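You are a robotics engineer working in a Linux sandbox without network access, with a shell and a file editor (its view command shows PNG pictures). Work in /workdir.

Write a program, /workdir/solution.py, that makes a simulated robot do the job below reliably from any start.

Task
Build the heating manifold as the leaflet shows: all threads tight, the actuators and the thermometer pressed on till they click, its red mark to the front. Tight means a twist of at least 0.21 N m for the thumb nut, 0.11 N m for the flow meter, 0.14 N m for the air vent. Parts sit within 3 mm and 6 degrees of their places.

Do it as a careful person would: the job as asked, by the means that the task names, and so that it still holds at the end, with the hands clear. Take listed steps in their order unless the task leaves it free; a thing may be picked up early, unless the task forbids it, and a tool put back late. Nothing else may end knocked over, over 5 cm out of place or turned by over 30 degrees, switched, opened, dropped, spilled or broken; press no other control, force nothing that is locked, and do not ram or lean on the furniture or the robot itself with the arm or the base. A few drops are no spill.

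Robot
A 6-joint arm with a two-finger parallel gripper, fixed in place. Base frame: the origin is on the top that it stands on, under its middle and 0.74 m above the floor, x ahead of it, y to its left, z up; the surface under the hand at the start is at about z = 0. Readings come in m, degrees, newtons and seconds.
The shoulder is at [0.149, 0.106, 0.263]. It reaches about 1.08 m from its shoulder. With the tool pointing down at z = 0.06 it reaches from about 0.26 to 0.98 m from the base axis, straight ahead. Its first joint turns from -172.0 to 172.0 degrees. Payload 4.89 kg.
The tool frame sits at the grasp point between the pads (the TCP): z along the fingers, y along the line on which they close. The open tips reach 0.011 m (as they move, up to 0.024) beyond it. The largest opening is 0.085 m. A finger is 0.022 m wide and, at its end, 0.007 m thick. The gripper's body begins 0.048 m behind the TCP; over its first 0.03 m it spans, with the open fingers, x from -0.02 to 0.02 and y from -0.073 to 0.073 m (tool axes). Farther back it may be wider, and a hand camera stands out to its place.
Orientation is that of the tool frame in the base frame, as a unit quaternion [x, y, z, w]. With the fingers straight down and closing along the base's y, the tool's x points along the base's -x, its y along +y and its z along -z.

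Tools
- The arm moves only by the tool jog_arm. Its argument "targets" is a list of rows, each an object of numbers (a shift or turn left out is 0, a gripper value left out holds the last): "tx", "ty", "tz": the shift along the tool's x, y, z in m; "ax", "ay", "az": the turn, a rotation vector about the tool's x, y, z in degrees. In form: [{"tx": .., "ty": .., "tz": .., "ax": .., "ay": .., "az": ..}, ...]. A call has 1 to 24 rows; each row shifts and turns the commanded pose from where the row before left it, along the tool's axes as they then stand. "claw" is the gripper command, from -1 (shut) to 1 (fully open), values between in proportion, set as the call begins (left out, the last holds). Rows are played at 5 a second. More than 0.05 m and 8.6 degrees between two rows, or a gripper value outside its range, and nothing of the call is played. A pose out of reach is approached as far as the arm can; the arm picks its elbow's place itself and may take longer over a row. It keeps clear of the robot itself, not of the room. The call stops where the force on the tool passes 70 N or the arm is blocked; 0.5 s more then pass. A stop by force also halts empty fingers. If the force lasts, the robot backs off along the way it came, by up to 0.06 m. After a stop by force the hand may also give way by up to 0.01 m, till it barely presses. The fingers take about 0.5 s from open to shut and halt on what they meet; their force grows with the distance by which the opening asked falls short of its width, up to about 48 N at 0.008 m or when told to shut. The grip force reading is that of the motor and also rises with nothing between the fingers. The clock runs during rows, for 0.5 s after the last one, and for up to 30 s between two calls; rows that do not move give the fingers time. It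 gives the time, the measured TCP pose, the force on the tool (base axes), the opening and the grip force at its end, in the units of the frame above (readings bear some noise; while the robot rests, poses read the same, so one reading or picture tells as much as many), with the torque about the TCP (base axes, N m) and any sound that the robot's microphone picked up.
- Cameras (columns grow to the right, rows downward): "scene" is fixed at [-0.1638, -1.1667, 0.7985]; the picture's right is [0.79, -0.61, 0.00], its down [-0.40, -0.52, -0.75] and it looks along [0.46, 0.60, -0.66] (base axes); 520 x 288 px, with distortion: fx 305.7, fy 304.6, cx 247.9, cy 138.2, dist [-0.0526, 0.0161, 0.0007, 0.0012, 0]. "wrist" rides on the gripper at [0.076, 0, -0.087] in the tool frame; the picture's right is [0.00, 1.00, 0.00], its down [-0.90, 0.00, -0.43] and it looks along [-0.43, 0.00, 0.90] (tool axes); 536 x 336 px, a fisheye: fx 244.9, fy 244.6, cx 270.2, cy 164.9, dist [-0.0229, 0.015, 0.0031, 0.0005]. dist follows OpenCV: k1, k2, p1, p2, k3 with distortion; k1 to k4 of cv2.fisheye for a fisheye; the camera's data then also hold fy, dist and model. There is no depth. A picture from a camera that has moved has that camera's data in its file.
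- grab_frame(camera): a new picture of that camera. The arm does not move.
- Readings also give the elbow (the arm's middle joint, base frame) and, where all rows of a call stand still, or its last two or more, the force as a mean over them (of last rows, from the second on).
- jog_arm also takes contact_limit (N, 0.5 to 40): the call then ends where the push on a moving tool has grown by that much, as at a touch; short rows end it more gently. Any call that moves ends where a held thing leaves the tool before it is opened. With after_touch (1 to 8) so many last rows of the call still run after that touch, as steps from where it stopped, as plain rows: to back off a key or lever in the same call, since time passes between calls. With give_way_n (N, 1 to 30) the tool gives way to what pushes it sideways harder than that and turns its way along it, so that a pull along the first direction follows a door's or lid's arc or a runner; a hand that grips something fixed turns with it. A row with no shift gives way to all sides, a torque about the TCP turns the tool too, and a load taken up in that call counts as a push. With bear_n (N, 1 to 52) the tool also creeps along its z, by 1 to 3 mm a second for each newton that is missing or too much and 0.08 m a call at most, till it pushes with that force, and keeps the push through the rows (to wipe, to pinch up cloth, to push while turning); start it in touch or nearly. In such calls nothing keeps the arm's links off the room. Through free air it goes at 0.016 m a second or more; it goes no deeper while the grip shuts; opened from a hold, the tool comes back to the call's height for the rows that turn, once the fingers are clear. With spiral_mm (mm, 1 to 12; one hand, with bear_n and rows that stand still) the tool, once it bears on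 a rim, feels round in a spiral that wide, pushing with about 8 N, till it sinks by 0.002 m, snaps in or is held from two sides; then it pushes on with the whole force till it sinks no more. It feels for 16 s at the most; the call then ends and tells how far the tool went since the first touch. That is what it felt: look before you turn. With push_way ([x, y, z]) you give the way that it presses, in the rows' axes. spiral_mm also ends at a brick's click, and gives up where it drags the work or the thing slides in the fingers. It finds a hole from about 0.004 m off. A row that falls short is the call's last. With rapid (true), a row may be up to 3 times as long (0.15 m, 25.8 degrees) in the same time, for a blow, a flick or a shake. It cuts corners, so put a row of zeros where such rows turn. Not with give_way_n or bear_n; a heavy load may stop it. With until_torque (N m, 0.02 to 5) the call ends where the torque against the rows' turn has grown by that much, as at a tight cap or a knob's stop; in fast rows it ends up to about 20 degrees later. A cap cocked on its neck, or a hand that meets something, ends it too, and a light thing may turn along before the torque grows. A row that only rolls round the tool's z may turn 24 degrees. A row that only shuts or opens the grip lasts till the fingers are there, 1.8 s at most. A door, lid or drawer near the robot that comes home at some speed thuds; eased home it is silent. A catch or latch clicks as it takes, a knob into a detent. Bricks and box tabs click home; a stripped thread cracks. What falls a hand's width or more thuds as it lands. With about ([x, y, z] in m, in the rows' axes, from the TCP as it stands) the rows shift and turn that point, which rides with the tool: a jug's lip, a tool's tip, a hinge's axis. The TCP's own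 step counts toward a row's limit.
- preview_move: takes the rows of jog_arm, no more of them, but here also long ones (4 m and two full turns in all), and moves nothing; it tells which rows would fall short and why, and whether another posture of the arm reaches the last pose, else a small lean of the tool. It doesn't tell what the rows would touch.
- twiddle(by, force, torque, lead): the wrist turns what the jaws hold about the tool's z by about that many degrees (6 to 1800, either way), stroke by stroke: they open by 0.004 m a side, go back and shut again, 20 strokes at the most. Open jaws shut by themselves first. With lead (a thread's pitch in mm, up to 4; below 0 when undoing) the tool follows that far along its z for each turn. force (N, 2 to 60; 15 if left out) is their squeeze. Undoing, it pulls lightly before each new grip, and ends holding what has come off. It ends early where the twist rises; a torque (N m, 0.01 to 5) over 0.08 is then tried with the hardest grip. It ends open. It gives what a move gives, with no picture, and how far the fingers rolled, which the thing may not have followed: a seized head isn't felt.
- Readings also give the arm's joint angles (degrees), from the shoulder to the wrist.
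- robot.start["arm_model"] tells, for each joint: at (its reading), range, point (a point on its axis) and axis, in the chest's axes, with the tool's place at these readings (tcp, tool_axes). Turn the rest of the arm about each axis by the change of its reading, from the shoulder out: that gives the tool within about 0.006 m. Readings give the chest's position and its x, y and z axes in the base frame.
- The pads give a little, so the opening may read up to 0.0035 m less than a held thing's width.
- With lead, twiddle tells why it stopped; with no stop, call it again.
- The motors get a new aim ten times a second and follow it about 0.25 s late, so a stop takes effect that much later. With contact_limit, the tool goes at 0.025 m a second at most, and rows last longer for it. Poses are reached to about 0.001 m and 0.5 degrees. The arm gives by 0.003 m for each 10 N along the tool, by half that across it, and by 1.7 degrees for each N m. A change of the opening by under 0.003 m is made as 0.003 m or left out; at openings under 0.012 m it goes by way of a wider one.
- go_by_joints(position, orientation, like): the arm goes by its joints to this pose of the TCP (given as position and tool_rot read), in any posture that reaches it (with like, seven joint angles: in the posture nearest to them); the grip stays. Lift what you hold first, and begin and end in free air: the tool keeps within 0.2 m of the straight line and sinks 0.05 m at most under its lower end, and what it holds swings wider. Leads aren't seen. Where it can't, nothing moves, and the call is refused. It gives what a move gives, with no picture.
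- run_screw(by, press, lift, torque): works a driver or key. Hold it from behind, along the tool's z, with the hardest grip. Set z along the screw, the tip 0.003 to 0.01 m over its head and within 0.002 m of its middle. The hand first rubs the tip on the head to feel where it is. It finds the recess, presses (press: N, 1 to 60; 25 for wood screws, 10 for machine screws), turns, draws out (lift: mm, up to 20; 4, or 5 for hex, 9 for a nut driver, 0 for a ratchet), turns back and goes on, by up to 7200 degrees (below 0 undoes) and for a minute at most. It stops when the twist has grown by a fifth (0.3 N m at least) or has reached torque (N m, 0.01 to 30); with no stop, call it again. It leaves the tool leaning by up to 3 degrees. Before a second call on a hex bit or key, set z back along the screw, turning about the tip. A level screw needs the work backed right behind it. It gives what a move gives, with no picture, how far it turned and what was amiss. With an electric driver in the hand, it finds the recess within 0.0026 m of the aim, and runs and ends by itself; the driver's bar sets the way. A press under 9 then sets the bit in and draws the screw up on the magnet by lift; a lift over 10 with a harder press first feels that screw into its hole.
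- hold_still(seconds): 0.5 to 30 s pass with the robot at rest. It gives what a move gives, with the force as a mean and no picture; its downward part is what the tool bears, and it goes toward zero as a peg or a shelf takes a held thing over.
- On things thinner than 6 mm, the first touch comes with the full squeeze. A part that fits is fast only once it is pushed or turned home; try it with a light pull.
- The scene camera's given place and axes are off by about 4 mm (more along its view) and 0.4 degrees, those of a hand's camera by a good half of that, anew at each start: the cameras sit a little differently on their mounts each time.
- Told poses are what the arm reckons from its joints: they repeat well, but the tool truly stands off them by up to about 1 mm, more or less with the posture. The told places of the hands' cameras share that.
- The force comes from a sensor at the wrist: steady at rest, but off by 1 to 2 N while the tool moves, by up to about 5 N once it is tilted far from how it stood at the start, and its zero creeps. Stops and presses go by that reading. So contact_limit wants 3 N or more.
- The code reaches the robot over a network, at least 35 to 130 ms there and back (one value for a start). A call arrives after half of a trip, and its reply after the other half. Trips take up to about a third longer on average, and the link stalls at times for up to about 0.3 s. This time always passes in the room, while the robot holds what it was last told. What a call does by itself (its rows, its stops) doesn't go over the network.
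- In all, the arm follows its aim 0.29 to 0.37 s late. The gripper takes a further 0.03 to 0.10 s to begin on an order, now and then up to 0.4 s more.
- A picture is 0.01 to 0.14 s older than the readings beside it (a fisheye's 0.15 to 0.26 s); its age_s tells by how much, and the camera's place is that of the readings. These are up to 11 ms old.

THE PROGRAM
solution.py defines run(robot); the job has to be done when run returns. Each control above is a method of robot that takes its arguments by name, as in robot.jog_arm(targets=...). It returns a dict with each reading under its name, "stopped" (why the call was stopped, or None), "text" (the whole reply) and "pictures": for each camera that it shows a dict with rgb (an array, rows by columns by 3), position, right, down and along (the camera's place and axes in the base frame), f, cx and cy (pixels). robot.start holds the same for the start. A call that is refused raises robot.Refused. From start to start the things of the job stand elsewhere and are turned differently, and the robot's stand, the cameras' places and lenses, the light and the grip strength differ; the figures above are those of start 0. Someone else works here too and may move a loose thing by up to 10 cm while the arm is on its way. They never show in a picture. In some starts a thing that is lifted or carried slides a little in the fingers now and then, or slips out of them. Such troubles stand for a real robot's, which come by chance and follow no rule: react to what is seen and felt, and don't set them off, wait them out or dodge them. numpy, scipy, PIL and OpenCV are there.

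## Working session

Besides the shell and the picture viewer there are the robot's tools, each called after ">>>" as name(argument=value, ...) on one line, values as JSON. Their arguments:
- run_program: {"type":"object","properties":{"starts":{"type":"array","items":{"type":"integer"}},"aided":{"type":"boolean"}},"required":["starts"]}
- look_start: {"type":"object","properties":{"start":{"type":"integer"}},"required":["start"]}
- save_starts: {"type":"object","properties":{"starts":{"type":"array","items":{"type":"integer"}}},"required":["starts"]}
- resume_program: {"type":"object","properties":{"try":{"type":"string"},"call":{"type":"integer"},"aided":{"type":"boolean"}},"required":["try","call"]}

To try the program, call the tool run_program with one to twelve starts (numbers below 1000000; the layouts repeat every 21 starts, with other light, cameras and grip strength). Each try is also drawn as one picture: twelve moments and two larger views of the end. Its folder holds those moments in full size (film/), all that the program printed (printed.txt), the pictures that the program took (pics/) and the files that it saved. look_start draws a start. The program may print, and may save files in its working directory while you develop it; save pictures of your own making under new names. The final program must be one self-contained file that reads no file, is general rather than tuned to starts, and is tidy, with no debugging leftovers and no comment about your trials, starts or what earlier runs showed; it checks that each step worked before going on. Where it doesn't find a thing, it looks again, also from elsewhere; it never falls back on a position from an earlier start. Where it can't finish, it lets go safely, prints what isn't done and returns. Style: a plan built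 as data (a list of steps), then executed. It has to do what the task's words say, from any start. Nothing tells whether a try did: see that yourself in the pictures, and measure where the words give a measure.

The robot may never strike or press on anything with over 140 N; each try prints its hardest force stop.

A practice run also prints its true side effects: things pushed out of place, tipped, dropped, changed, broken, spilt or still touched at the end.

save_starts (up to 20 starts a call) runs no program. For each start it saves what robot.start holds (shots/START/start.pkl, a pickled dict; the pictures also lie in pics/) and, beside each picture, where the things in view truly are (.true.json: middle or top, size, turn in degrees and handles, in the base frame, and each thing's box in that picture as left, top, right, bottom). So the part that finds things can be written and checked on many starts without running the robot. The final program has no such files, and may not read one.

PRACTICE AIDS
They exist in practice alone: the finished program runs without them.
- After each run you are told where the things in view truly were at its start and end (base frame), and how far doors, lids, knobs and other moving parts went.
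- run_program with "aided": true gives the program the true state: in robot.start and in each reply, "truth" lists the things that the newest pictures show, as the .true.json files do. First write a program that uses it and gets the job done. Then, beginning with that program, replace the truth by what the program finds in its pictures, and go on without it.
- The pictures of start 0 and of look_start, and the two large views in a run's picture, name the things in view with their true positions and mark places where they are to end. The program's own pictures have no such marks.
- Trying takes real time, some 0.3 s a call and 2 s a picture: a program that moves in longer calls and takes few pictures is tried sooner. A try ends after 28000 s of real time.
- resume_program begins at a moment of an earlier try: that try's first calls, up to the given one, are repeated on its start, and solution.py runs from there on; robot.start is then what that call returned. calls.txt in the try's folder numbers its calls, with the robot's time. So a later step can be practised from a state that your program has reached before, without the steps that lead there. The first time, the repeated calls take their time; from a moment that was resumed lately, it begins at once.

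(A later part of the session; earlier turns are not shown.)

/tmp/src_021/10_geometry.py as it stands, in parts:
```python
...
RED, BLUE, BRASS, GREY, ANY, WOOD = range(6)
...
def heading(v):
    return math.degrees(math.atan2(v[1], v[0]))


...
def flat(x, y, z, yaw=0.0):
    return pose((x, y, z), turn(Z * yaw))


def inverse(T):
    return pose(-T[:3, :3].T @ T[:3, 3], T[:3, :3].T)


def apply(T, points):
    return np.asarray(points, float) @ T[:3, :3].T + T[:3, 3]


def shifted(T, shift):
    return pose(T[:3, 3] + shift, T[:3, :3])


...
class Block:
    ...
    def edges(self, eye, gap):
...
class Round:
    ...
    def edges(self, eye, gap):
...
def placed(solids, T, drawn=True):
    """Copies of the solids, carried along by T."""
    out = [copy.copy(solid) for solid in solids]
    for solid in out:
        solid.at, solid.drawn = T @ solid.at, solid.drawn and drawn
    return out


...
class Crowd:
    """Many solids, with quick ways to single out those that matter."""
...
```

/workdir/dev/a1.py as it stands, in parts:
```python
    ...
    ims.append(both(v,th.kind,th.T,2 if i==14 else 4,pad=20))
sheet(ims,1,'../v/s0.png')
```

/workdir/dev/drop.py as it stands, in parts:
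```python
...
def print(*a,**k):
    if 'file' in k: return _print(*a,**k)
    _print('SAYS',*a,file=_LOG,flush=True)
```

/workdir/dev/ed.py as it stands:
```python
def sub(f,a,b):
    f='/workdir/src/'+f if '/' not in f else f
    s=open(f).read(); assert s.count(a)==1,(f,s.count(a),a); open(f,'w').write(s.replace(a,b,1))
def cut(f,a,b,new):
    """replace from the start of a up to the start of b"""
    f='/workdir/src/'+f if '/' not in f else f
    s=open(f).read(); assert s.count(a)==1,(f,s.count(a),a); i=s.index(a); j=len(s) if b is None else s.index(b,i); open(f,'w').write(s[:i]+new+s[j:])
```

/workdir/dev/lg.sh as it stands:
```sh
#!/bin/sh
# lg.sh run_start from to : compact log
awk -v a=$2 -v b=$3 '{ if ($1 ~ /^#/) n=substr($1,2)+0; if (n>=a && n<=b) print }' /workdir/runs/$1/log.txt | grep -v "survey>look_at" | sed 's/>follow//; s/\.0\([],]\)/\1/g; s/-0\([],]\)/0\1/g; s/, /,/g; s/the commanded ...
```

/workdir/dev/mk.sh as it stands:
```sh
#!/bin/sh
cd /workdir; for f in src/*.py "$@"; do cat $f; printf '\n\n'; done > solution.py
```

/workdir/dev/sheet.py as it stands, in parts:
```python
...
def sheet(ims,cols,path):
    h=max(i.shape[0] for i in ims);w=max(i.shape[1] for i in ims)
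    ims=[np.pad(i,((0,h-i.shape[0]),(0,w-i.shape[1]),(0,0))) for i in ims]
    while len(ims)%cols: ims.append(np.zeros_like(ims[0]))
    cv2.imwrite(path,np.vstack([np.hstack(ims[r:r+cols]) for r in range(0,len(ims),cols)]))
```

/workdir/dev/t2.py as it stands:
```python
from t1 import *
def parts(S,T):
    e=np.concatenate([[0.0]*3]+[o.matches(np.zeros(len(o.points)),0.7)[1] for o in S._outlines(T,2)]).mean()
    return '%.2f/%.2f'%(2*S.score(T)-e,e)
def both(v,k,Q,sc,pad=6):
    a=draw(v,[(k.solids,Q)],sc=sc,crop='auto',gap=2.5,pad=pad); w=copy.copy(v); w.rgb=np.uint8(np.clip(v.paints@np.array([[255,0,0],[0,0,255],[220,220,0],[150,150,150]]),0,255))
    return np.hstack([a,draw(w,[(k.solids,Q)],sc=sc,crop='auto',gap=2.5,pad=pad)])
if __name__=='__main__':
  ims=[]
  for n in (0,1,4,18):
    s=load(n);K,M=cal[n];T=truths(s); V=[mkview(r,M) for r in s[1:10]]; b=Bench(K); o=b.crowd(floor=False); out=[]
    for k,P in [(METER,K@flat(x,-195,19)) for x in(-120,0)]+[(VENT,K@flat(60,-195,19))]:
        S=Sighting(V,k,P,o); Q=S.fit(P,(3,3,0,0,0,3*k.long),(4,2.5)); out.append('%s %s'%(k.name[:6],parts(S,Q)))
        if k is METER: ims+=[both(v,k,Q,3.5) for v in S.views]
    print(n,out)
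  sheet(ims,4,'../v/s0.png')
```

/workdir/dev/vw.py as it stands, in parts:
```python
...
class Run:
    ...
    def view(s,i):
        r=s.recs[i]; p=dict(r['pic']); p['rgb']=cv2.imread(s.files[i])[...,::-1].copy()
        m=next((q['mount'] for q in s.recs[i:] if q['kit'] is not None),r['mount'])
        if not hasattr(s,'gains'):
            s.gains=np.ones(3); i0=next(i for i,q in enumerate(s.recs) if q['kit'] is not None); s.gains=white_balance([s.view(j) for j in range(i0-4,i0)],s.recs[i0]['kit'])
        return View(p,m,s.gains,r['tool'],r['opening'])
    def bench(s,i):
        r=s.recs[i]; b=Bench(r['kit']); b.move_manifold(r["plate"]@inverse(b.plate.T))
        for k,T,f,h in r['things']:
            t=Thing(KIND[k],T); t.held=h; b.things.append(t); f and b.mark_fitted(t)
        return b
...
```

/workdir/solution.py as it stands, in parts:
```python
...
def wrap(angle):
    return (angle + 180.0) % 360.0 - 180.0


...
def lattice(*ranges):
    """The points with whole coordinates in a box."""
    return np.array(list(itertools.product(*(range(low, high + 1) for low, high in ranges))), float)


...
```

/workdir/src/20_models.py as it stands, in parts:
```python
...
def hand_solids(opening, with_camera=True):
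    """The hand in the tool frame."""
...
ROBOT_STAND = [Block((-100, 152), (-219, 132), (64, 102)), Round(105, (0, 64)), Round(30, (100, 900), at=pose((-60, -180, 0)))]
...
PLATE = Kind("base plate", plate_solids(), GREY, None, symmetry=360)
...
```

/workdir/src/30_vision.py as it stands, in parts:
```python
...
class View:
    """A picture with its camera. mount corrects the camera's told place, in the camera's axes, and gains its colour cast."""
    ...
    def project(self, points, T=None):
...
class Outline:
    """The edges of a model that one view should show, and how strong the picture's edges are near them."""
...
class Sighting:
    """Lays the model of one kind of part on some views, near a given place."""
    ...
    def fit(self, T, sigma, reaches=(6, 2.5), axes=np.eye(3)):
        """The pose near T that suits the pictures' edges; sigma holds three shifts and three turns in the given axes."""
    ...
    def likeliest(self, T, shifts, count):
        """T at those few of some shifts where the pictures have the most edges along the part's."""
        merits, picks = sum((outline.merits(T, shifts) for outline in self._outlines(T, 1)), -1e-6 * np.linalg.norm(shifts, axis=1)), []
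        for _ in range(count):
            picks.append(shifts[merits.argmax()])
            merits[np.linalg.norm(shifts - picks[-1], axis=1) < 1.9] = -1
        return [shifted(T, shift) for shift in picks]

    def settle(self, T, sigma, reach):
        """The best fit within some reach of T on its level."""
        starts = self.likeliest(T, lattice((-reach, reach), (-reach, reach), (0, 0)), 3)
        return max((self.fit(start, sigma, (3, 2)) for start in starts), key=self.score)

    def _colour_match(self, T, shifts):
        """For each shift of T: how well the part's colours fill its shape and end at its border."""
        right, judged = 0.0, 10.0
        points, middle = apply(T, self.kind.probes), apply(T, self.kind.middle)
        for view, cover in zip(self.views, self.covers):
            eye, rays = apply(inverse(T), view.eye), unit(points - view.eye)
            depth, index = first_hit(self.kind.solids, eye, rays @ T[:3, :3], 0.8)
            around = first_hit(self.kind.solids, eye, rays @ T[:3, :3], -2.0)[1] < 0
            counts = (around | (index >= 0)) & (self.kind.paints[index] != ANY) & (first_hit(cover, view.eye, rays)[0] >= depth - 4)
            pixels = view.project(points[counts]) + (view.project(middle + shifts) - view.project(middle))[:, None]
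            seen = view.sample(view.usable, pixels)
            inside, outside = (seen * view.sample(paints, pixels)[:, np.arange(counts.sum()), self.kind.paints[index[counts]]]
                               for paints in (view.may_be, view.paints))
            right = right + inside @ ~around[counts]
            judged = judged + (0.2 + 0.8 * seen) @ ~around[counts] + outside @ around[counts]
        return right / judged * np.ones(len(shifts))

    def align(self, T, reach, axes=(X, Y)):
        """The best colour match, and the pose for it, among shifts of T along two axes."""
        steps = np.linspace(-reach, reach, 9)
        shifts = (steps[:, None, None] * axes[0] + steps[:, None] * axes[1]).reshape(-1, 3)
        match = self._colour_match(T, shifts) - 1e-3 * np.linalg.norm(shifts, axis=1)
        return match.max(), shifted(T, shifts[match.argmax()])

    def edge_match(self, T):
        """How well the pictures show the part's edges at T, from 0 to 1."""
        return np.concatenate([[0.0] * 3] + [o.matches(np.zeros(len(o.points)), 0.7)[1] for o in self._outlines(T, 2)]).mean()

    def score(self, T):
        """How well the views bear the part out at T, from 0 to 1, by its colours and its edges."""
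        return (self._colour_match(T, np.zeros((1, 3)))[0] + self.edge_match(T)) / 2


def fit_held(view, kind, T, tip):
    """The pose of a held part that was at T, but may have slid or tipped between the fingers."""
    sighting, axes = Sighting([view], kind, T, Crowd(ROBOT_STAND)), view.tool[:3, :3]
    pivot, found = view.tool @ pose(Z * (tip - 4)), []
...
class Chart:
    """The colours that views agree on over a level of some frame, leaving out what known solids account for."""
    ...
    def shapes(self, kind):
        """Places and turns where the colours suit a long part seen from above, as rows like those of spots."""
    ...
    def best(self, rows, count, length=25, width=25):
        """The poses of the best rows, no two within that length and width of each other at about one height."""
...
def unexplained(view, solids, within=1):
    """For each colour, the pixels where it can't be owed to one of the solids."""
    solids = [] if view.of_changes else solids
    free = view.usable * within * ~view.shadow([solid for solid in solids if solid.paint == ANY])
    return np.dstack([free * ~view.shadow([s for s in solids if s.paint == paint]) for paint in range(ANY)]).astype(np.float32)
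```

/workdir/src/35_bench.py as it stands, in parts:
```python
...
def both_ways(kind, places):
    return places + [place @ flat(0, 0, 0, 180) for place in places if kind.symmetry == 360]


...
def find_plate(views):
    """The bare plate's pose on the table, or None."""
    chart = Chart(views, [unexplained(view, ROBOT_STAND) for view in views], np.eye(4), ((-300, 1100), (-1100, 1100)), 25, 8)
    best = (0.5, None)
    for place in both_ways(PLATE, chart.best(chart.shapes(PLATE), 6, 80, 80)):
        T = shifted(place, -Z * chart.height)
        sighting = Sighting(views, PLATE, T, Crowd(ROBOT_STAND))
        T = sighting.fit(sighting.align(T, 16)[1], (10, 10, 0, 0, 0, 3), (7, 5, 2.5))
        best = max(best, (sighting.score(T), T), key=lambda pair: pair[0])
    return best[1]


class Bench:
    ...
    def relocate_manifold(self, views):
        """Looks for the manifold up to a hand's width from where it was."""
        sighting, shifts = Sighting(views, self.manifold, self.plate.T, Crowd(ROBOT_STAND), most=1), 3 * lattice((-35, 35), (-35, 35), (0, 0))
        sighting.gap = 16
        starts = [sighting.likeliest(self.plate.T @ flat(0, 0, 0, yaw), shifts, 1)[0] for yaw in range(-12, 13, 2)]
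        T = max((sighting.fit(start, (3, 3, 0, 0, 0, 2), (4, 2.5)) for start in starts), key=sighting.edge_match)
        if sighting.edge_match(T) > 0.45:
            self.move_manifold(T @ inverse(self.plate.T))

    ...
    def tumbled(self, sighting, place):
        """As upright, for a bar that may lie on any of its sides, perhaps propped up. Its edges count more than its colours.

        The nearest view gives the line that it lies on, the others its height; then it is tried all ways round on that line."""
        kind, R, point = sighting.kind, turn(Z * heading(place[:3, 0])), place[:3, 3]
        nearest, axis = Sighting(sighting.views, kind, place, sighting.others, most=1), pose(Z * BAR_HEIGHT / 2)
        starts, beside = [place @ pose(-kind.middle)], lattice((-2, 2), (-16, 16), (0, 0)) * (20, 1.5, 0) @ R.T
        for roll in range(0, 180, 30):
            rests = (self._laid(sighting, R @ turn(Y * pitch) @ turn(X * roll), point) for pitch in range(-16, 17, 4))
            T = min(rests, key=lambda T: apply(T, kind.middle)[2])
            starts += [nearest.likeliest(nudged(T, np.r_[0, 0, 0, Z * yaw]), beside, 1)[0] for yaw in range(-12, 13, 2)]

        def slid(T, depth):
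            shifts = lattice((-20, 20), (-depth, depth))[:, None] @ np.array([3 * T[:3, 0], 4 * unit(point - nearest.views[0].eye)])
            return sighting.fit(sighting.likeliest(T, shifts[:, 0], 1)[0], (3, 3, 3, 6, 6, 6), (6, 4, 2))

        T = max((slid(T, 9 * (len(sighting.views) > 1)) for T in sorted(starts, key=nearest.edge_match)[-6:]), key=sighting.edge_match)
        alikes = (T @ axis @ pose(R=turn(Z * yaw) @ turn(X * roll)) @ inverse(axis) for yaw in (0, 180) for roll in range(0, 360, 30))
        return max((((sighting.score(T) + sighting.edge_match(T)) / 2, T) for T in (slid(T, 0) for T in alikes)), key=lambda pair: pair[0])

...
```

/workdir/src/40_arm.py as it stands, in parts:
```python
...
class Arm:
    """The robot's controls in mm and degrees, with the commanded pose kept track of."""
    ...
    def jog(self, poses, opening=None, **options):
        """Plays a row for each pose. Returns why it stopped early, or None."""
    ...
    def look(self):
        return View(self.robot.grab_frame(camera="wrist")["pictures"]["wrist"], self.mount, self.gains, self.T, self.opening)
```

```bash
cd /workdir/dev; export OMP_NUM_THREADS=1 OPENBLAS_NUM_THREADS=1; cat > e.py <<'EOF'
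from vw import *
R=Run('023_start18'); ims=[]
for i in range(4):
    r=R.recs[i]; p=dict(r['pic']); p['rgb']=cv2.imread(R.files[i])[...,::-1].copy(); v=View(p,np.eye(4),np.ones(3),r['tool'],r['opening'])
    ims.append(p['rgb'][...,::-1].copy())
    if i in (0,2):
        ims.append(np.uint8(255*np.dstack([v.paints[...,BLUE],v.paints[...,GREY],v.paints[...,RED]])))
    views=[v]
    chart = Chart(views, [unexplained(view, ROBOT_STAND) for view in views], np.eye(4), ((-300, 1100), (-1100, 1100)), 25, 8)
    for place in both_ways(PLATE, chart.best(chart.shapes(PLATE), 6, 80, 80)):
        T = shifted(place, -Z * chart.height)
        sighting = Sighting(views, PLATE, T, Crowd(ROBOT_STAND))
        T = sighting.fit(sighting.align(T, 16)[1], (10, 10, 0, 0, 0, 3), (7, 5, 2.5))
        print(i,np.round(T[:2,3]),round(heading(T[:3,0])),'%.2f'%sighting.score(T),'%.2f'%sighting.edge_match(T))
sheet(ims,2,'../v/s0.png')
EOF
python e.py
```

```text
0 [ 592. -143.] 48 0.46 0.28
0 [ 629. -209.] 100 0.26 0.13
0 [ 520. -125.] 118 0.26 0.10
0 [600. -80.] 72 0.31 0.11
0 [ 543. -198.] 46 0.29 0.24
0 [ 686. -144.] -31 0.30 0.19
0 [ 592. -143.] -132 0.45 0.28
0 [ 624. -210.] -78 0.25 0.11
0 [ 520. -125.] -62 0.26 0.09
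0 [600. -80.] -108 0.31 0.11
0 [ 543. -198.] -134 0.29 0.24
0 [ 686. -144.] 149 0.31 0.20
1 [1018. -860.] -167 0.21 0.16
1 [ 749. -869.] 47 0.12 0.14
1 [ 566. -322.] -74 0.17 0.13
1 [ 620. -229.] 161 0.26 0.21
1 [ 968. -362.] 69 0.14 0.17
1 [ 642. -345.] -161 0.18 0.16
1 [1018. -860.] 13 0.21 0.16
1 [ 729. -877.] -142 0.10 0.11
1 [ 566. -322.] 106 0.17 0.13
1 [ 620. -229.] -19 0.26 0.21
1 [ 967. -362.] -111 0.14 0.17
1 [ 642. -345.] 19 0.19 0.16
2 [ 609. -134.] 38 0.44 0.28
2 [791. 920.] -32 0.29 0.11
2 [773. 830.] 10 0.23 0.08
2 [ 535. -119.] 112 0.27 0.13
2 [ 651. -200.] 67 0.32 0.14
2 [445. 572.] -156 0.14 0.07
2 [ 587. -150.] -141 0.42 0.29
2 [791. 920.] 148 0.29 0.11
2 [783. 818.] -164 0.20 0.07
2 [ 536. -122.] -67 0.28 0.13
2 [ 651. -200.] -113 0.31 0.14
2 [445. 572.] 24 0.14 0.07
3 [ 603. -129.] 37 0.44 0.29
3 [-54. 743.] -140 0.27 0.20
3 [716. 158.] 67 0.19 0.17
3 [ 636. -208.] 104 0.33 0.16
3 [544. -88.] 39 0.32 0.21
3 [-90. 795.] -76 0.17 0.10
3 [ 584. -144.] -140 0.43 0.32
3 [-54. 743.] 40 0.24 0.20
3 [716. 158.] -113 0.19 0.16
3 [ 636. -208.] -76 0.33 0.17
3 [544. -88.] -141 0.32 0.21
3 [-90. 795.] 104 0.18 0.10
```

View /workdir/v/s0.png

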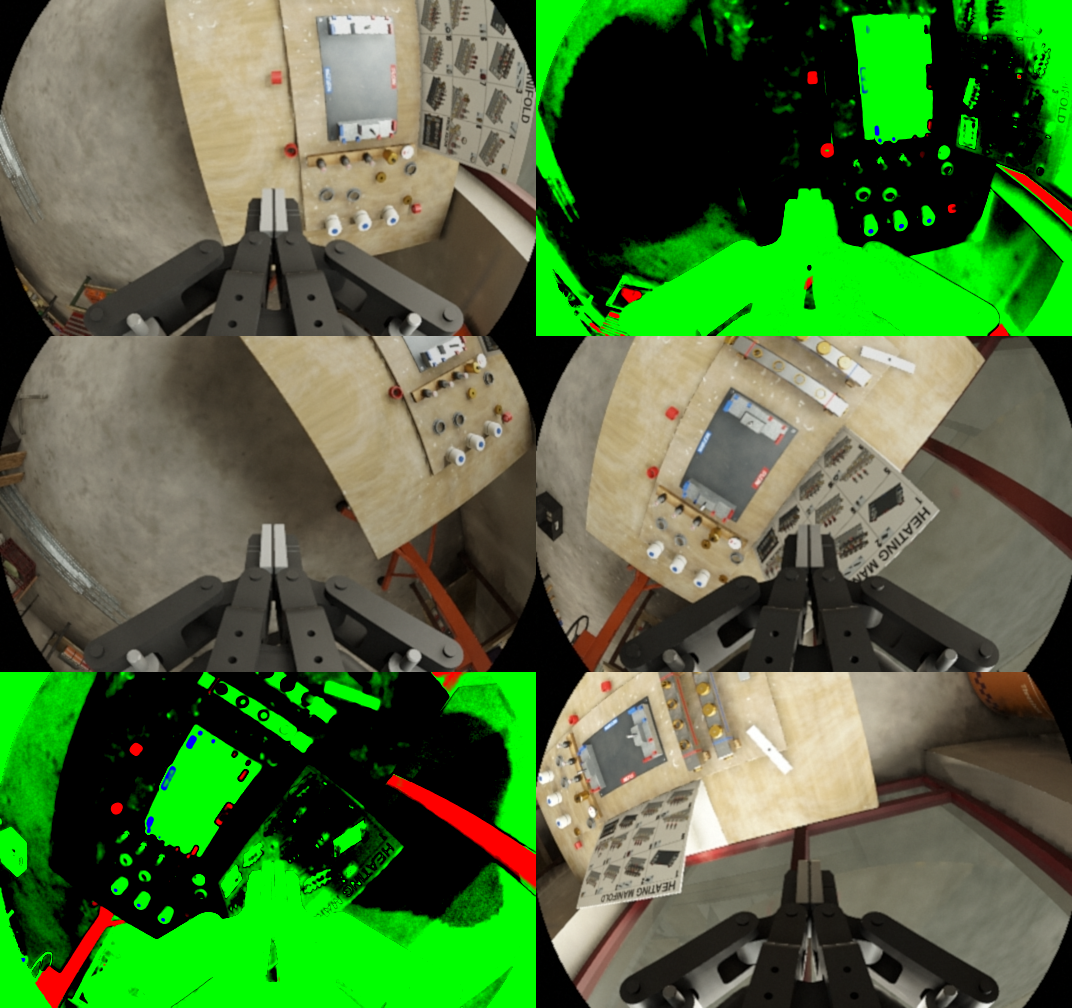

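```bash
cd /workdir/dev; export OMP_NUM_THREADS=1 OPENBLAS_NUM_THREADS=1; grep -n "def draw" -A14 t*.py | head -30; cat > e.py <<'EOF'
from vw import *
R=Run('023_start18'); ims=[]
for i in (0,2):
    r=R.recs[i]; p=dict(r['pic']); p['rgb']=cv2.imread(R.files[i])[...,::-1].copy(); v=View(p,np.eye(4),np.ones(3),r['tool'],r['opening'])
    print({k:p[k] for k in p if k!='rgb'})
    T=flat(594,-142,0,45); s=Sighting([v],PLATE,T,Crowd(ROBOT_STAND))
    print(s.score(T),s.edge_match(T)); T2=s.settle(T,(3,3,0,0,0,2),12); print(s.score(T2),s.edge_match(T2),T2[:2,3],heading(T2[:3,0]))
    im=cv2.resize(p['rgb'][...,::-1],None,fx=4,fy=4,interpolation=cv2.INTER_CUBIC)
    for q in Outline(v,PLATE.solids,T,2,4).pixels: cv2.circle(im,tuple(np.int32(q*4+1.5)),1,(0,255,0),-1)
    c=np.int32(v.project(apply(T,(0,0,20)))*4); y0=max(0,c[1]-330); ims.append(im[y0:y0+660,c[0]-280:c[0]+280])
    chart = Chart([v], [unexplained(v, ROBOT_STAND)], np.eye(4), ((-300, 1100), (-1100, 1100)), 25, 8)
    print([(np.round(P[:2,3]),round(heading(P[:3,0]))) for P in chart.best(chart.shapes(PLATE), 3, 80, 80)])
sheet(ims,2,'../v/s0.png')
EOF
python e.py
```

```text
{'position': array([ 0.4054, -0.2396,  0.5668]), 'right': array([ 0.8   ,  0.6   , -0.0032]), 'down': array([ 0.5427, -0.7213,  0.4303]), 'along': array([ 0.2559, -0.346 , -0.9026]), 'f': 244.9, 'cx': 270.2, 'cy': 164.9, 'fy': 244.6, 'dist': array([-0.0229,  0.015 ,  0.0031,  0.0005]), 'model': 'fisheye', 'age_s': 0.224}
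0.5831383271070886 0.45923035955684505
0.6379696179767287 0.569368513753482 [ 596.3603144  -143.32444365] 44.88525955781575
[(array([ 580., -140.]), 54), (array([ 628., -212.]), 102), (array([ 500., -108.]), 114)]
{'position': array([0.4753, 0.0635, 0.567 ]), 'right': array([0.1704, 0.9854, 0.001 ]), 'down': array([ 0.8894, -0.1543,  0.4301]), 'along': array([ 0.4241, -0.0724, -0.9028]), 'f': 244.9, 'cx': 270.2, 'cy': 164.9, 'fy': 244.6, 'dist': array([-0.0229,  0.015 ,  0.0031,  0.0005]), 'model': 'fisheye', 'age_s': 0.197}
0.5941722529399545 0.48821907452256086
0.6849612905912289 0.6285693449556865 [ 595.03540049 -140.12154423] 44.79706254938794
[(array([ 604., -148.]), 36), (array([804., 900.]), -36), (array([788., 812.]), 12)]
```

View /workdir/v/s0.png

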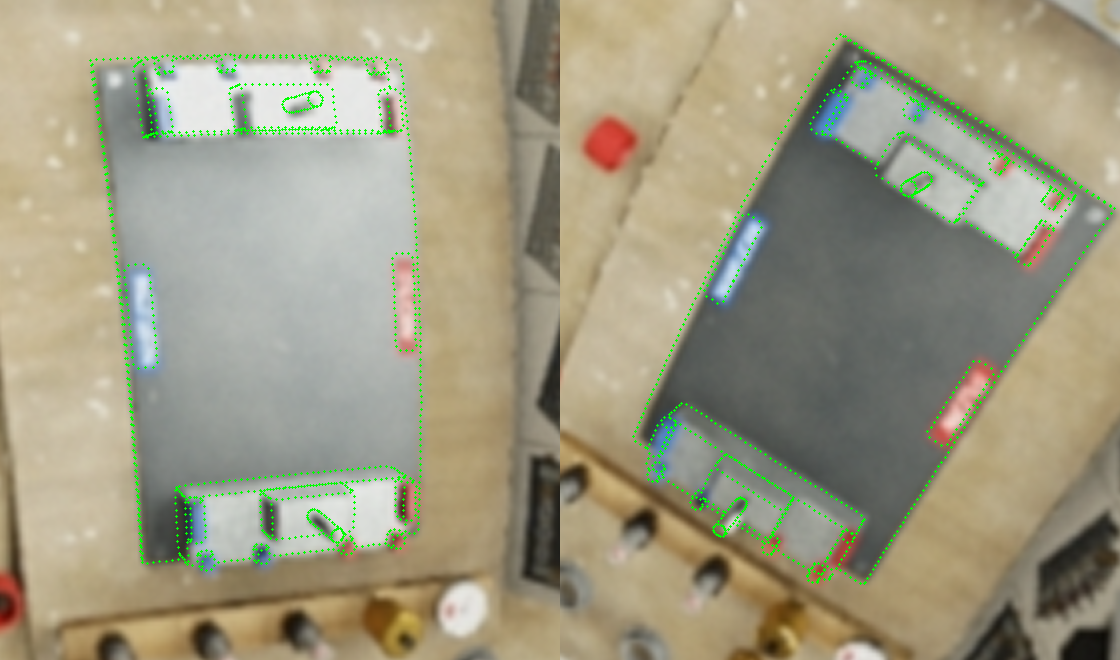

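```bash
cd /workdir/dev; export OMP_NUM_THREADS=1 OPENBLAS_NUM_THREADS=1; python - <<'EOF'
from ed import *
sub('30_vision.py','''    def _colour_match(self, T, shifts):''','''    def sweep(self, T, reach):
        """As settle, for something large whose turn is only roughly known."""
        coarse, shifts = copy.copy(self), 3 * lattice((-reach // 3, reach // 3), (-reach // 3, reach // 3), (0, 0))
        coarse.gap = 16
        starts = [coarse.likeliest(T @ flat(0, 0, 0, yaw), shifts, 1)[0] for yaw in range(-16, 17, 2)]
        return max((coarse.fit(start, (3, 3, 0, 0, 0, 2), (4, 2.5)) for start in starts), key=coarse.edge_match)

    def _colour_match(self, T, shifts):''')
cut('35_bench.py','''        sighting, shifts = Sighting(views, self.manifold''','''        if sighting.edge_match(T) > 0.45:''','''        sighting = Sighting(views, self.manifold, self.plate.T, Crowd(ROBOT_STAND), most=1)
        T = sighting.sweep(self.plate.T, 105)
''')
cut('35_bench.py','''    for place in both_ways(PLATE, chart.best(chart.shapes(PLATE), 6, 80, 80)):''','''    return best[1]''','''    for place in chart.best(chart.shapes(PLATE), 5, 80, 80):
        place = shifted(place, -Z * chart.height)
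        sighting = Sighting(views, PLATE, place, Crowd(ROBOT_STAND))
        for T in both_ways(PLATE, [sighting.sweep(place, 36)]):
            T = sighting.fit(T, (3, 3, 0, 0, 0, 2), (3, 2))
            best = max(best, (sighting.score(T), T), key=lambda pair: pair[0])
''')
EOF
cd ..; dev/mk.sh; cd dev; cat > t15.py <<'EOF'
from vw import *
import solution as S
seen=set(); out=[]
for d in sorted(glob.glob('/workdir/runs/*/views.pkl'))[::-1]:
    n=d.split('/')[-2]; st=n.split('start')[-1]
    try: R=Run(n)
    except Exception as e: continue
    if st in seen or not R.recs or R.recs[0]['who']!='find_kit': continue
    seen.add(st); K=next((q['kit'] for q in R.recs if q['kit'] is not None),flat(594,-142,0,45)); line=n
    for i,r in enumerate(R.recs):
        if r['who']!='find_kit' or r['tool'][2,3]<300: break
        p=dict(r['pic']); p['rgb']=cv2.imread(R.files[i])[...,::-1].copy(); v=View(p,np.eye(4),np.ones(3),r['tool'],r['opening'])
        t0=time.time(); T=find_plate([v])
        line+=' | '+('None' if T is None else '%.0f %.1f s%.2f'%(np.linalg.norm((T-K)[:2,3]),wrap(heading(T[:3,0])-heading(K[:3,0])),Sighting([v],PLATE,T,Crowd(ROBOT_STAND)).score(T)))+' %.1fs'%(time.time()-t0)
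    print(line,flush=True)
EOF
timeout 560 python t15.py
```

```text
023_start8 | 7 -0.1 s0.72 3.7s | 6 -0.0 s0.64 3.2s
023_start19 | 2 -0.0 s0.75 3.4s | 2 -0.0 s0.68 3.2s
023_start18 | 3 -0.1 s0.64 3.4s | None 2.6s | 2 -0.2 s0.68 3.1s | 5 -0.4 s0.67 3.0s
023_start16 | 0 -0.0 s0.74 3.4s | 2 -0.0 s0.69 3.1s
023_start15 | 5 0.0 s0.74 3.2s | 4 0.0 s0.67 3.2s
023_start11 | 4 -0.0 s0.76 3.5s | 2 -0.0 s0.69 3.2s
023_start10 | 0 -0.0 s0.78 3.6s | 2 -0.0 s0.71 3.1s
023_start1 | 4 -0.1 s0.73 3.3s | 3 0.1 s0.68 2.9s
022_start9 | 5 0.0 s0.70 2.9s | 2 -0.0 s0.72 2.9s
022_start3 | 2 -0.1 s0.71 3.1s | 3 -0.2 s0.63 2.8s
019_start6 | 2 -0.1 s0.75 3.1s | 2 -0.1 s0.66 2.8s
019_start4 | 4 0.1 s0.77 3.0s | 3 -0.0 s0.70 2.7s
019_start14 | 3 -0.1 s0.71 3.1s | 1 -0.0 s0.66 2.7s
019_start12 | 2 -0.0 s0.75 3.2s | 3 -0.1 s0.70 2.8s
019_start0 | 3 -0.1 s0.77 3.3s | 3 -0.1 s0.71 3.0s
016_start5 | 3 -0.1 s0.58 3.5s | 4 -0.1 s0.54 2.9s
016_start2 | 4 0.1 s0.74 3.4s | 3 -0.0 s0.66 2.9s
016_start13 | 2 -0.1 s0.73 3.2s | 2 -0.1 s0.66 2.9s
015_start7 | 3 -0.1 s0.75 2.9s | 2 -0.0 s0.67 2.7s
```

```bash
cd /workdir/dev; export OMP_NUM_THREADS=1 OPENBLAS_NUM_THREADS=1; cat > e.py <<'EOF'
from vw import *
seen=set(); out=[]
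for d in sorted(glob.glob('/workdir/runs/*/views.pkl'))[::-1]:
    n=d.split('/')[-2]; st=n.split('start')[-1]
    try: R=Run(n)
    except Exception as e: continue
    if st in seen or not R.recs or R.recs[0]['who']!='find_kit': continue
    seen.add(st); K=next((q['kit'] for q in R.recs if q['kit'] is not None),flat(594,-142,0,45)); line=n
    for i,r in enumerate(R.recs):
        if r['who']!='find_kit' or r['tool'][2,3]<300: break
        p=dict(r['pic']); p['rgb']=cv2.imread(R.files[i])[...,::-1].copy(); v=View(p,np.eye(4),np.ones(3),r['tool'],r['opening']); views=[v]
        chart = Chart(views, [unexplained(view, ROBOT_STAND) for view in views], np.eye(4), ((-300, 1100), (-1100, 1100)), 25, 8); L=[]
        for place in chart.best(chart.shapes(PLATE), 5, 80, 80):
            place = shifted(place, -Z * chart.height)
            sighting = Sighting(views, PLATE, place, Crowd(ROBOT_STAND))
            for T in both_ways(PLATE, [sighting.sweep(place, 36)]):
                T = sighting.fit(T, (3, 3, 0, 0, 0, 2), (3, 2)); L.append((np.linalg.norm((T-K)[:2,3])<15 and abs(T[:3,0]@K[:3,0])>.99,sighting.score(T),sighting.edge_match(T)))
        g=max([l[1:] for l in L if l[0]],default=(0,0)); b=max([l[1:] for l in L if not l[0]],default=(0,0)); k=next((k//2 for k,l in enumerate(L) if l[0]),-1)
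        line+=' | #%d %.2f/%.2f vs %.2f/%.2f'%(k,*g,*b)
    print(line,flush=True)
EOF
timeout 560 python e.py; ls ../shots | tr '\n' ' '
```

```text
023_start8 | #0 0.72/0.66 vs 0.33/0.26 | #0 0.64/0.53 vs 0.36/0.24
023_start19 | #0 0.75/0.70 vs 0.39/0.15 | #0 0.68/0.59 vs 0.31/0.24
023_start18 | #0 0.64/0.57 vs 0.29/0.24 | #-1 0.00/0.00 vs 0.24/0.23 | #0 0.68/0.63 vs 0.41/0.23 | #0 0.67/0.65 vs 0.44/0.36
023_start16 | #0 0.74/0.76 vs 0.36/0.15 | #0 0.69/0.65 vs 0.43/0.29
023_start15 | #0 0.74/0.70 vs 0.36/0.28 | #0 0.67/0.58 vs 0.34/0.21
023_start11 | #0 0.76/0.74 vs 0.43/0.19 | #0 0.69/0.62 vs 0.33/0.26
023_start10 | #0 0.78/0.77 vs 0.32/0.21 | #0 0.71/0.64 vs 0.34/0.20
023_start1 | #0 0.73/0.68 vs 0.40/0.15 | #0 0.68/0.58 vs 0.39/0.18
022_start9 | #0 0.70/0.65 vs 0.35/0.31 | #0 0.72/0.66 vs 0.34/0.24
022_start3 | #0 0.71/0.68 vs 0.37/0.17 | #0 0.63/0.53 vs 0.34/0.23
019_start6 | #0 0.75/0.73 vs 0.34/0.11 | #0 0.66/0.56 vs 0.41/0.19
019_start4 | #0 0.77/0.75 vs 0.34/0.12 | #0 0.70/0.64 vs 0.33/0.30
019_start14 | #0 0.71/0.65 vs 0.28/0.13 | #0 0.66/0.59 vs 0.32/0.18
019_start12 | #0 0.75/0.73 vs 0.37/0.18 | #0 0.70/0.63 vs 0.34/0.21
019_start0 | #0 0.77/0.76 vs 0.31/0.16 | #0 0.71/0.64 vs 0.33/0.31
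016_start5 | #0 0.58/0.60 vs 0.39/0.17 | #0 0.54/0.52 vs 0.39/0.23
016_start2 | #0 0.74/0.70 vs 0.35/0.15 | #0 0.66/0.59 vs 0.32/0.22
016_start13 | #0 0.73/0.70 vs 0.33/0.18 | #0 0.66/0.56 vs 0.37/0.18
015_start7 | #0 0.75/0.71 vs 0.37/0.22 | #0 0.67/0.57 vs 0.34/0.21
0 1 10 11 12 13 14 15 16 17 18 19 2 3 4 5 6 7 8 9 
```

```bash
cd /workdir/dev; python - <<'EOF'
from ed import *
sub('35_bench.py',"    best = (0.5, None)\n","    best = (0.43, None)\n")
sub('35_bench.py',"            best = max(best, (sighting.score(T), T), key=lambda pair: pair[0])\n","            best = max(best, (sighting.edgy_score(T), T), key=lambda pair: pair[0])\n")
sub('30_vision.py','''        return (self._colour_match(T, np.zeros((1, 3)))[0] + self.edge_match(T)) / 2
''','''        return (self._colour_match(T, np.zeros((1, 3)))[0] + self.edge_match(T)) / 2

    def score_by_edges(self, T):
        """As score, with the edges counting for more than the colours."""
        return (self.score(T) + self.edge_match(T)) / 2
''')
sub('35_bench.py',"sighting.edgy_score(T)","sighting.score_by_edges(T)")
sub('35_bench.py',"return max((((sighting.score(T) + sighting.edge_match(T)) / 2, T) for T in (slid(T, 0) for T in alikes)), key=lambda pair: pair[0])","T = max((slid(T, 0) for T in alikes), key=sighting.score_by_edges)\n        return sighting.score_by_edges(T), T")
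sub('35_bench.py'," perhaps propped up. Its edges count more than its colours."," perhaps propped up.")
EOF
cd ..; dev/mk.sh; dev/lg.sh 023_start8 168 236 170
```

```text
 #169 t408 overview>look_at>travel [-46.7,-21.7,232.6] r56 l25 F [0,0,0] w0.0/37 
 #170 look 36 overview>look_at
 #172 t412 fetch>approach>travel [45.8,-253.9,87.3] r12 l0 F [0,0,0] w43.1/0 
 #173 look 37 fetch>approach
  refresh thumb nut 0.81 [45,-254,20] true-est [-0.2,0,-0.1] tilt 0/0
 #174 t414 fetch>take>advance>feel_to [45.1,-253.1,57.8] r12 l0 F [0,0,0] w43.1/0 
 #175 t416 fetch>take>advance>feel_to [44.9,-254.7,53.7] r12 l0 F [0,0,0] w43.1/0 
 #176 t417 fetch>take>advance>feel_to [44.8,-254.8,52] r12 l0 F [0,0,0] w43.1/0 
 #177 t418 fetch>take>advance>feel_to [45.2,-253.9,50.1] r12 l0 F [0,0,0] w43.1/0 
 #178 t419 fetch>take>advance>feel_to [45.3,-254.2,49.8] r12 l0 F [0,0,1] w43.1/0 stopped in row 4: touch
 #179 t420 fetch>take>claw [45.2,-254.2,49.8] r12 l0 F [0,0,1] w43.1/0 
 #180 t422 fetch>take>withdraw [45.1,-253.8,87.7] r12 l0 F [1,0,0] w43.1/0 
SAYS thumb nut: the fingers missed it
 #182 t423 fetch>approach>travel [45.1,-253.8,87.5] r12 l0 F [0,0,0] w43.1/0 
 #183 look 38 fetch>approach
  refresh thumb nut 0.82 [45,-254,20] true-est [-0.6,-0.1,-0.1] tilt 0/0
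 #184 t426 fetch>take>advance>feel_to [45.6,-254.9,56.8] r12 l0 F [0,0,0] w43.1/0 
 #185 t427 fetch>take>advance>feel_to [46,-253.3,53.7] r12 l0 F [0,0,0] w43.1/0 
 #186 t428 fetch>take>advance>feel_to [45.6,-254.5,52.2] r12 l0 F [0,0,0] w43.1/0 
 #187 t429 fetch>take>advance>feel_to [45.2,-254.5,50.4] r12 l0 F [1,0,0] w43.1/0 
 #188 t430 fetch>take>advance>feel_to [45.4,-254.7,49.2] r12 l0 F [1,0,0] w43.1/0 stopped in row 4: touch
 #189 t432 fetch>take>claw [45.3,-254.7,49.4] r12 l0 F [0,0,0] w43.1/0 
 #190 t433 fetch>take>withdraw [44.4,-253.5,88.3] r11 l0 F [0,0,-1] w43.1/0 
SAYS thumb nut: the fingers missed it
  search 5 missing [] flow m 0.83 [-121,-195,49] t0 | valve  0.81 [-83,-399,37] t0 | lock r 0.78 [-198,-284,11] t0 | thermo 0.78 [118,-195,28] t0 | flow m 0.78 [-61,-195,
 #207 t455 fetch>approach>travel [43.9,-253.3,88.8] r12 l1 F [0,0,0] w44.0/0 
 #208 look 44 fetch>approach
  refresh thumb nut 0.81 [45,-254,20] true-est [-0.5,0,-0.1] tilt 0/0
 #209 t458 fetch>take>advance>feel_to [45.9,-253.8,56.9] r12 l0 F [0,0,0] w44.0/0 
 #210 t459 fetch>take>advance>feel_to [45.1,-254.2,53.7] r12 l0 F [0,0,0] w44.0/0 
 #211 t461 fetch>take>advance>feel_to [45.4,-254.4,49.8] r12 l0 F [0,0,1] w44.0/0 stopped in row 5: touch
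 #212 t462 fetch>take>claw [45.4,-254.5,49.9] r12 l0 F [0,0,1] w44.0/1 
 #213 t464 fetch>take>withdraw [45.3,-254.1,87.5] r12 l0 F [0,0,0] w44.0/0 
SAYS thumb nut: the fingers missed it
 #215 t465 fetch>approach>travel [45.3,-254.1,87.2] r12 l0 F [0,0,0] w44.0/0 
 #216 look 45 fetch>approach
  refresh thumb nut 0.81 [45,-254,20] true-est [-0.3,-0.3,-0.1] tilt 0/0
 #217 t468 fetch>take>advance>feel_to [45.5,-254.5,57.5] r12 l0 F [0,0,0] w44.0/0 
 #218 t469 fetch>take>advance>feel_to [44.8,-253.4,53.5] r12 l0 F [0,0,0] w44.0/0 
 #219 t470 fetch>take>advance>feel_to [45.3,-254.2,51.9] r12 l0 F [0,0,0] w44.0/0 
 #220 t471 fetch>take>advance>feel_to [45.3,-254,51.2] r12 l0 F [0,0,0] w44.0/0 
 #221 t473 fetch>take>advance>feel_to [45.4,-254.3,41.7] r12 l0 F [0,0,0] w44.0/0 
 #222 t475 fetch>take>claw [45.4,-254.2,41.7] r12 l0 F [0,0,0] w27.7/45 
 #223 t476 fetch>take [45.3,-253.8,61.8] r12 l0 F [0,0,-1] w27.7/45 
  took lean 0 cost 0 in hand [0.3,0,29.7]
 #225 t480 insert>travel [0.7,-115.6,145] r-64 l0 F [0,0,-1] w27.7/45 
 #226 look 46 insert
  hold [0.1,0.3,29.7] lean 0.4 true-est [-0.7,-0.7,-0.4] tilt 0/0
  host True [-0.61,0.8,0] -0.06 no truth
 #227 t482 insert>advance>feel_to [-0.3,-114,137.2] r-65 l0 F [0,0,-1] w27.7/45 
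 #228 t483 insert>advance>feel_to [-0.3,-114.3,133.5] r-64 l1 F [0,0,0] w27.7/45 
 #229 t484 insert>advance>feel_to [-0.7,-114.9,131.1] r-64 l1 F [0,0,0] w27.7/45 
 #230 t485 insert>advance>feel_to [-0.2,-115.4,130.6] r-65 l0 F [0,0,0] w27.7/45 
 #231 t487 insert>advance>feel_to [-0.4,-114.4,119.4] r-65 l0 F [0,0,0] w27.2/45 stopped in row 7: touch
 #232 t541 screw>twiddle [-0.8,-114.9,116.6] r115 l1 F [1,0,0] w41.7/0 fingers rolled: 900.0 ; strokes: 6
 #233 t605 screw>twiddle [-0.6,-114.7,113.7] r115 l1 F [0,0,0] w41.7/0 fingers rolled: 900.0 ; strokes: 6
 #234 t641 screw>twiddle [-0.6,-114.6,112.4] r84 l1 F [0,0,0] w41.7/0 fingers rolled: 354.0 ; strokes: 4 ; stopped: the twist at the wrist rose to the torque asked for
 #235 t642 screw>claw [-0.6,-114.6,112.4] r84 l1 F [0,0,0] w38.9/0 
 #236 t644 screw>withdraw [-0.6,-114.3,162.6] r84 l1 F [0,0,0] w38.9/0 
```

```bash
cd /workdir/dev; export OMP_NUM_THREADS=1 OPENBLAS_NUM_THREADS=1; cat > e.py <<'EOF'
from vw import *
R=Run('023_start8'); ims=[cv2.imread(R.files[i]) for i in (37,45)]
ims=[cv2.resize(im[60:300,120:420],None,fx=2,fy=2,interpolation=cv2.INTER_CUBIC) for im in ims]
sheet(ims,2,'../v/s0.png')
b=R.bench(37)
for t in b.things:
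    p=apply(inverse(b.kit),t.middle)
    if np.linalg.norm(p[:2]-(45,-254))<110: print(t.kind.name,np.round(p),round(t.tilt))
print(R.recs[37]['tool'])
EOF
python e.py; grep -n "^17[4-9]\|^18[0-9]\|^22[01]" ../runs/023_start8/calls.txt | cut -c1-260 | head -24
```

```text
thermometer [ 120. -194.   28.] 0
lock ring [  -3. -260.   23.] 0
adapter ring [  -2. -327.   18.] 0
flow meter [  -0. -195.   49.] 0
adapter ring [ 104. -320.   18.] 0
air vent [  58. -195.   48.] 0
thumb nut [  45. -254.   20.] 0
[[-1.13140435e-02  9.99934983e-01  1.42238262e-03  3.67900000e+02]
 [ 9.99934983e-01  1.13160440e-02 -1.40637832e-03 -7.73700000e+02]
 [-1.42238262e-03  1.40637832e-03 -9.99997999e-01  8.74000000e+01]
 [ 0.00000000e+00  0.00000000e+00  0.00000000e+00  1.00000000e+00]]
174:174 414.4 s jog_arm
175:175 415.5 s jog_arm
176:176 416.6 s jog_arm
177:177 417.8 s jog_arm
178:178 419.1 s jog_arm
179:179 420.2 s jog_arm
180:180 421.8 s jog_arm
181:181 421.9 s preview_move
182:182 423.0 s jog_arm
183:183 423.1 s grab_frame
184:184 425.8 s jog_arm
185:185 426.9 s jog_arm
186:186 428.1 s jog_arm
187:187 429.2 s jog_arm
188:188 430.5 s jog_arm
189:189 431.6 s jog_arm
220:220 471.1 s jog_arm
221:221 472.9 s jog_arm
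```

View /workdir/v/s0.png

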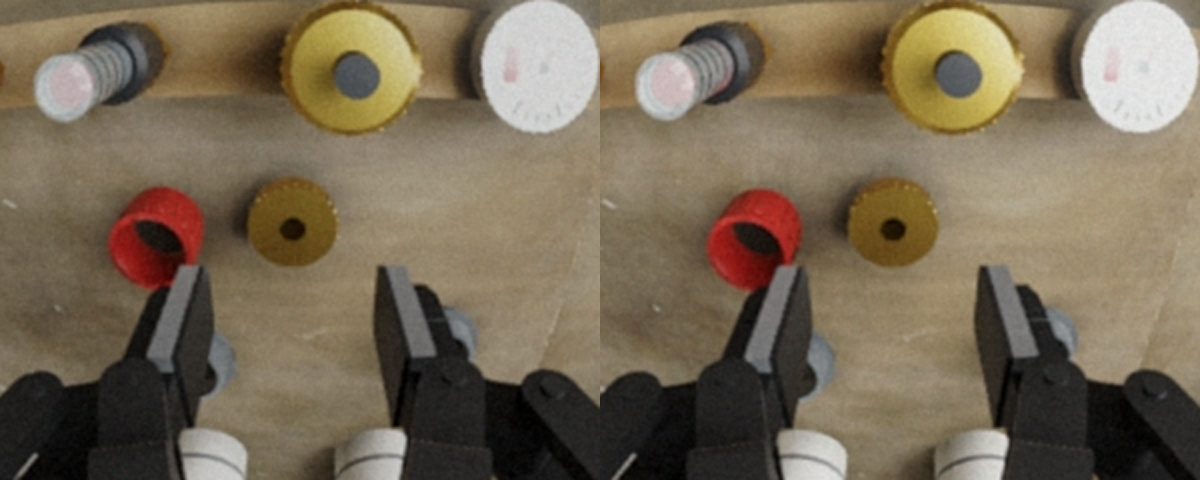

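```bash
cd /workdir; cat > dev/x_touch.py <<'EOF'
def run(robot):
    arm=Arm(robot); print(np.round(arm.T[:3,3],1))
    for k in range(7):
        arm.jog([shifted(arm.aim,-Z*1.2)]*4)
        m=np.array(arm.reply['moment']); f=arm.force
        print(np.round(arm.T[:3,3],1),np.round(f,1),np.round(m,3),'at',np.round(np.array([-m[1],m[0]])/max(f[2],0.1)*1000), round(arm.opening,1))
        if k==3 or f[2]>20: arm.look()
        if f[2]>20: break
EOF
dev/mk.sh dev/x_touch.py
```

```text
(no output)
```

>>> resume_program(try="023_start8", call=177, aided=true)

```text
start 8: the program ran to its end; ended at 429 s after 8 calls; force stops 0; side effects: mf lock2 is still touched; picture: runs/024_start8/film.png
truly, at the start (base frame, m): flow bar middle [0.318, -0.275, 0.052], turned 0.0 degrees; return bar middle [0.318, -0.195, 0.051], turned 0.0 degrees; clamp strap middle [0.237, -0.115, 0.019], turned -90.0 degrees; clamp strap middle [0.433, -0.064, 0.013], turned -172.0 degrees; lock ring middle [0.124, -0.804, 0.011], turned -37.0 degrees; adapter ring middle [0.051, -0.617, 0.006], turned -90.0 degrees; lock ring middle [0.167, -0.599, 0.023], turned -160.0 degrees; adapter ring middle [0.32, -0.847, 0.018], turned -90.0 degrees; lock ring middle [0.319, -0.78, 0.023], turned -90.0 degrees; adapter ring middle [0.427, -0.84, 0.018], turned 72.0 degrees; thumb nut middle [0.367, -0.774, 0.02], turned -156.0 degrees; thumb nut middle [0.486, -0.923, 0.02], turned -113.0 degrees; flow meter middle [0.2, -0.715, 0.05], turned -90.0 degrees; valve actuator middle [0.239, -0.919, 0.038], turned 13.0 degrees; flow meter middle [0.26, -0.715, 0.05], turned -90.0 degrees; valve actuator middle [0.32, -0.92, 0.038], turned -90.0 degrees
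truly, at the end (base frame, m): flow bar middle [0.365, -0.51, 0.058], turned -90.0 degrees; return bar middle [0.275, -0.511, 0.057], turned -90.0 degrees; clamp strap middle [0.32, -0.405, 0.075], turned -89.0 degrees; clamp strap middle [0.321, -0.635, 0.076], turned 90.0 degrees; lock ring middle [0.124, -0.804, 0.011], turned -37.0 degrees; adapter ring middle [0.051, -0.617, 0.006], turned -90.0 degrees; lock ring middle [0.167, -0.599, 0.023], turned -160.0 degrees; adapter ring middle [0.32, -0.847, 0.018], turned -90.0 degrees; lock ring middle [0.319, -0.78, 0.023], turned -90.0 degrees; adapter ring middle [0.427, -0.84, 0.018], turned 72.0 degrees; thumb nut middle [0.367, -0.774, 0.02], turned -156.0 degrees; thumb nut middle [0.32, -0.405, 0.09], turned 37.0 degrees; flow meter middle [0.2, -0.715, 0.05], turned -90.0 degrees; valve actuator middle [0.239, -0.919, 0.038], turned 13.0 degrees; flow meter middle [0.26, -0.715, 0.05], turned -90.0 degrees; valve actuator middle [0.32, -0.92, 0.038], turned -90.0 degrees
[ 367.1 -773.9   50.3]
[ 367.1 -774.    49.9] [ 0.2 -0.5  1.7] [0.06 0.05 0.01] at [-30.  36.] 43.1
[ 367.2 -774.    49.8] [0.3 0.4 4.5] [ 0.04  0.15 -0.01] at [-33.   9.] 43.7
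[ 367.1 -773.9   49.8] [0.3 1.1 6.6] [ 0.06  0.21 -0.05] at [-32.   9.] 43.7
[ 367.3 -774.    49.8] [0.4 1.7 8.4] [ 0.07  0.3  -0.06] at [-36.   8.] 43.7
[ 367.6 -774.1   49.7] [ 0.6  2.1 10.3] [ 0.02  0.34 -0.08] at [-33.   2.] 43.7
[ 367.3 -774.    49.7] [ 0.5  1.  11.8] [ 0.08  0.44 -0.05] at [-37.   7.] 43.7
[ 367.4 -774.1   49.6] [ 0.6  2.3 13.9] [ 0.03  0.48 -0.08] at [-34.   2.] 43.7
```

```bash
cd /workdir/dev; export OMP_NUM_THREADS=1 OPENBLAS_NUM_THREADS=1; ls ../runs/024_start8/pics | tail -4; cat > e.py <<'EOF'
from vw import *
import json
f=sorted(glob.glob('/workdir/runs/024_start8/pics/*_wrist.png'))[-1]
im=cv2.imread(f); R=Run('023_start8'); v=R.view(37)
big=cv2.resize(im,None,fx=4,fy=4,interpolation=cv2.INTER_CUBIC); o=big.copy()
for s in placed(hand_solids(43.7,False)[1:3],v.tool):
    for q in v.project(apply(s.at,s.edges(np.zeros(3),1.5)[0])): cv2.circle(o,tuple(np.int32(q*4+1.5)),1,(0,255,0),-1)
sheet([big[600:1150,640:1200],o[600:1150,640:1200]],2,'../v/s0.png')
EOF
python e.py
```

```text
215_wrist.json
215_wrist.png
```

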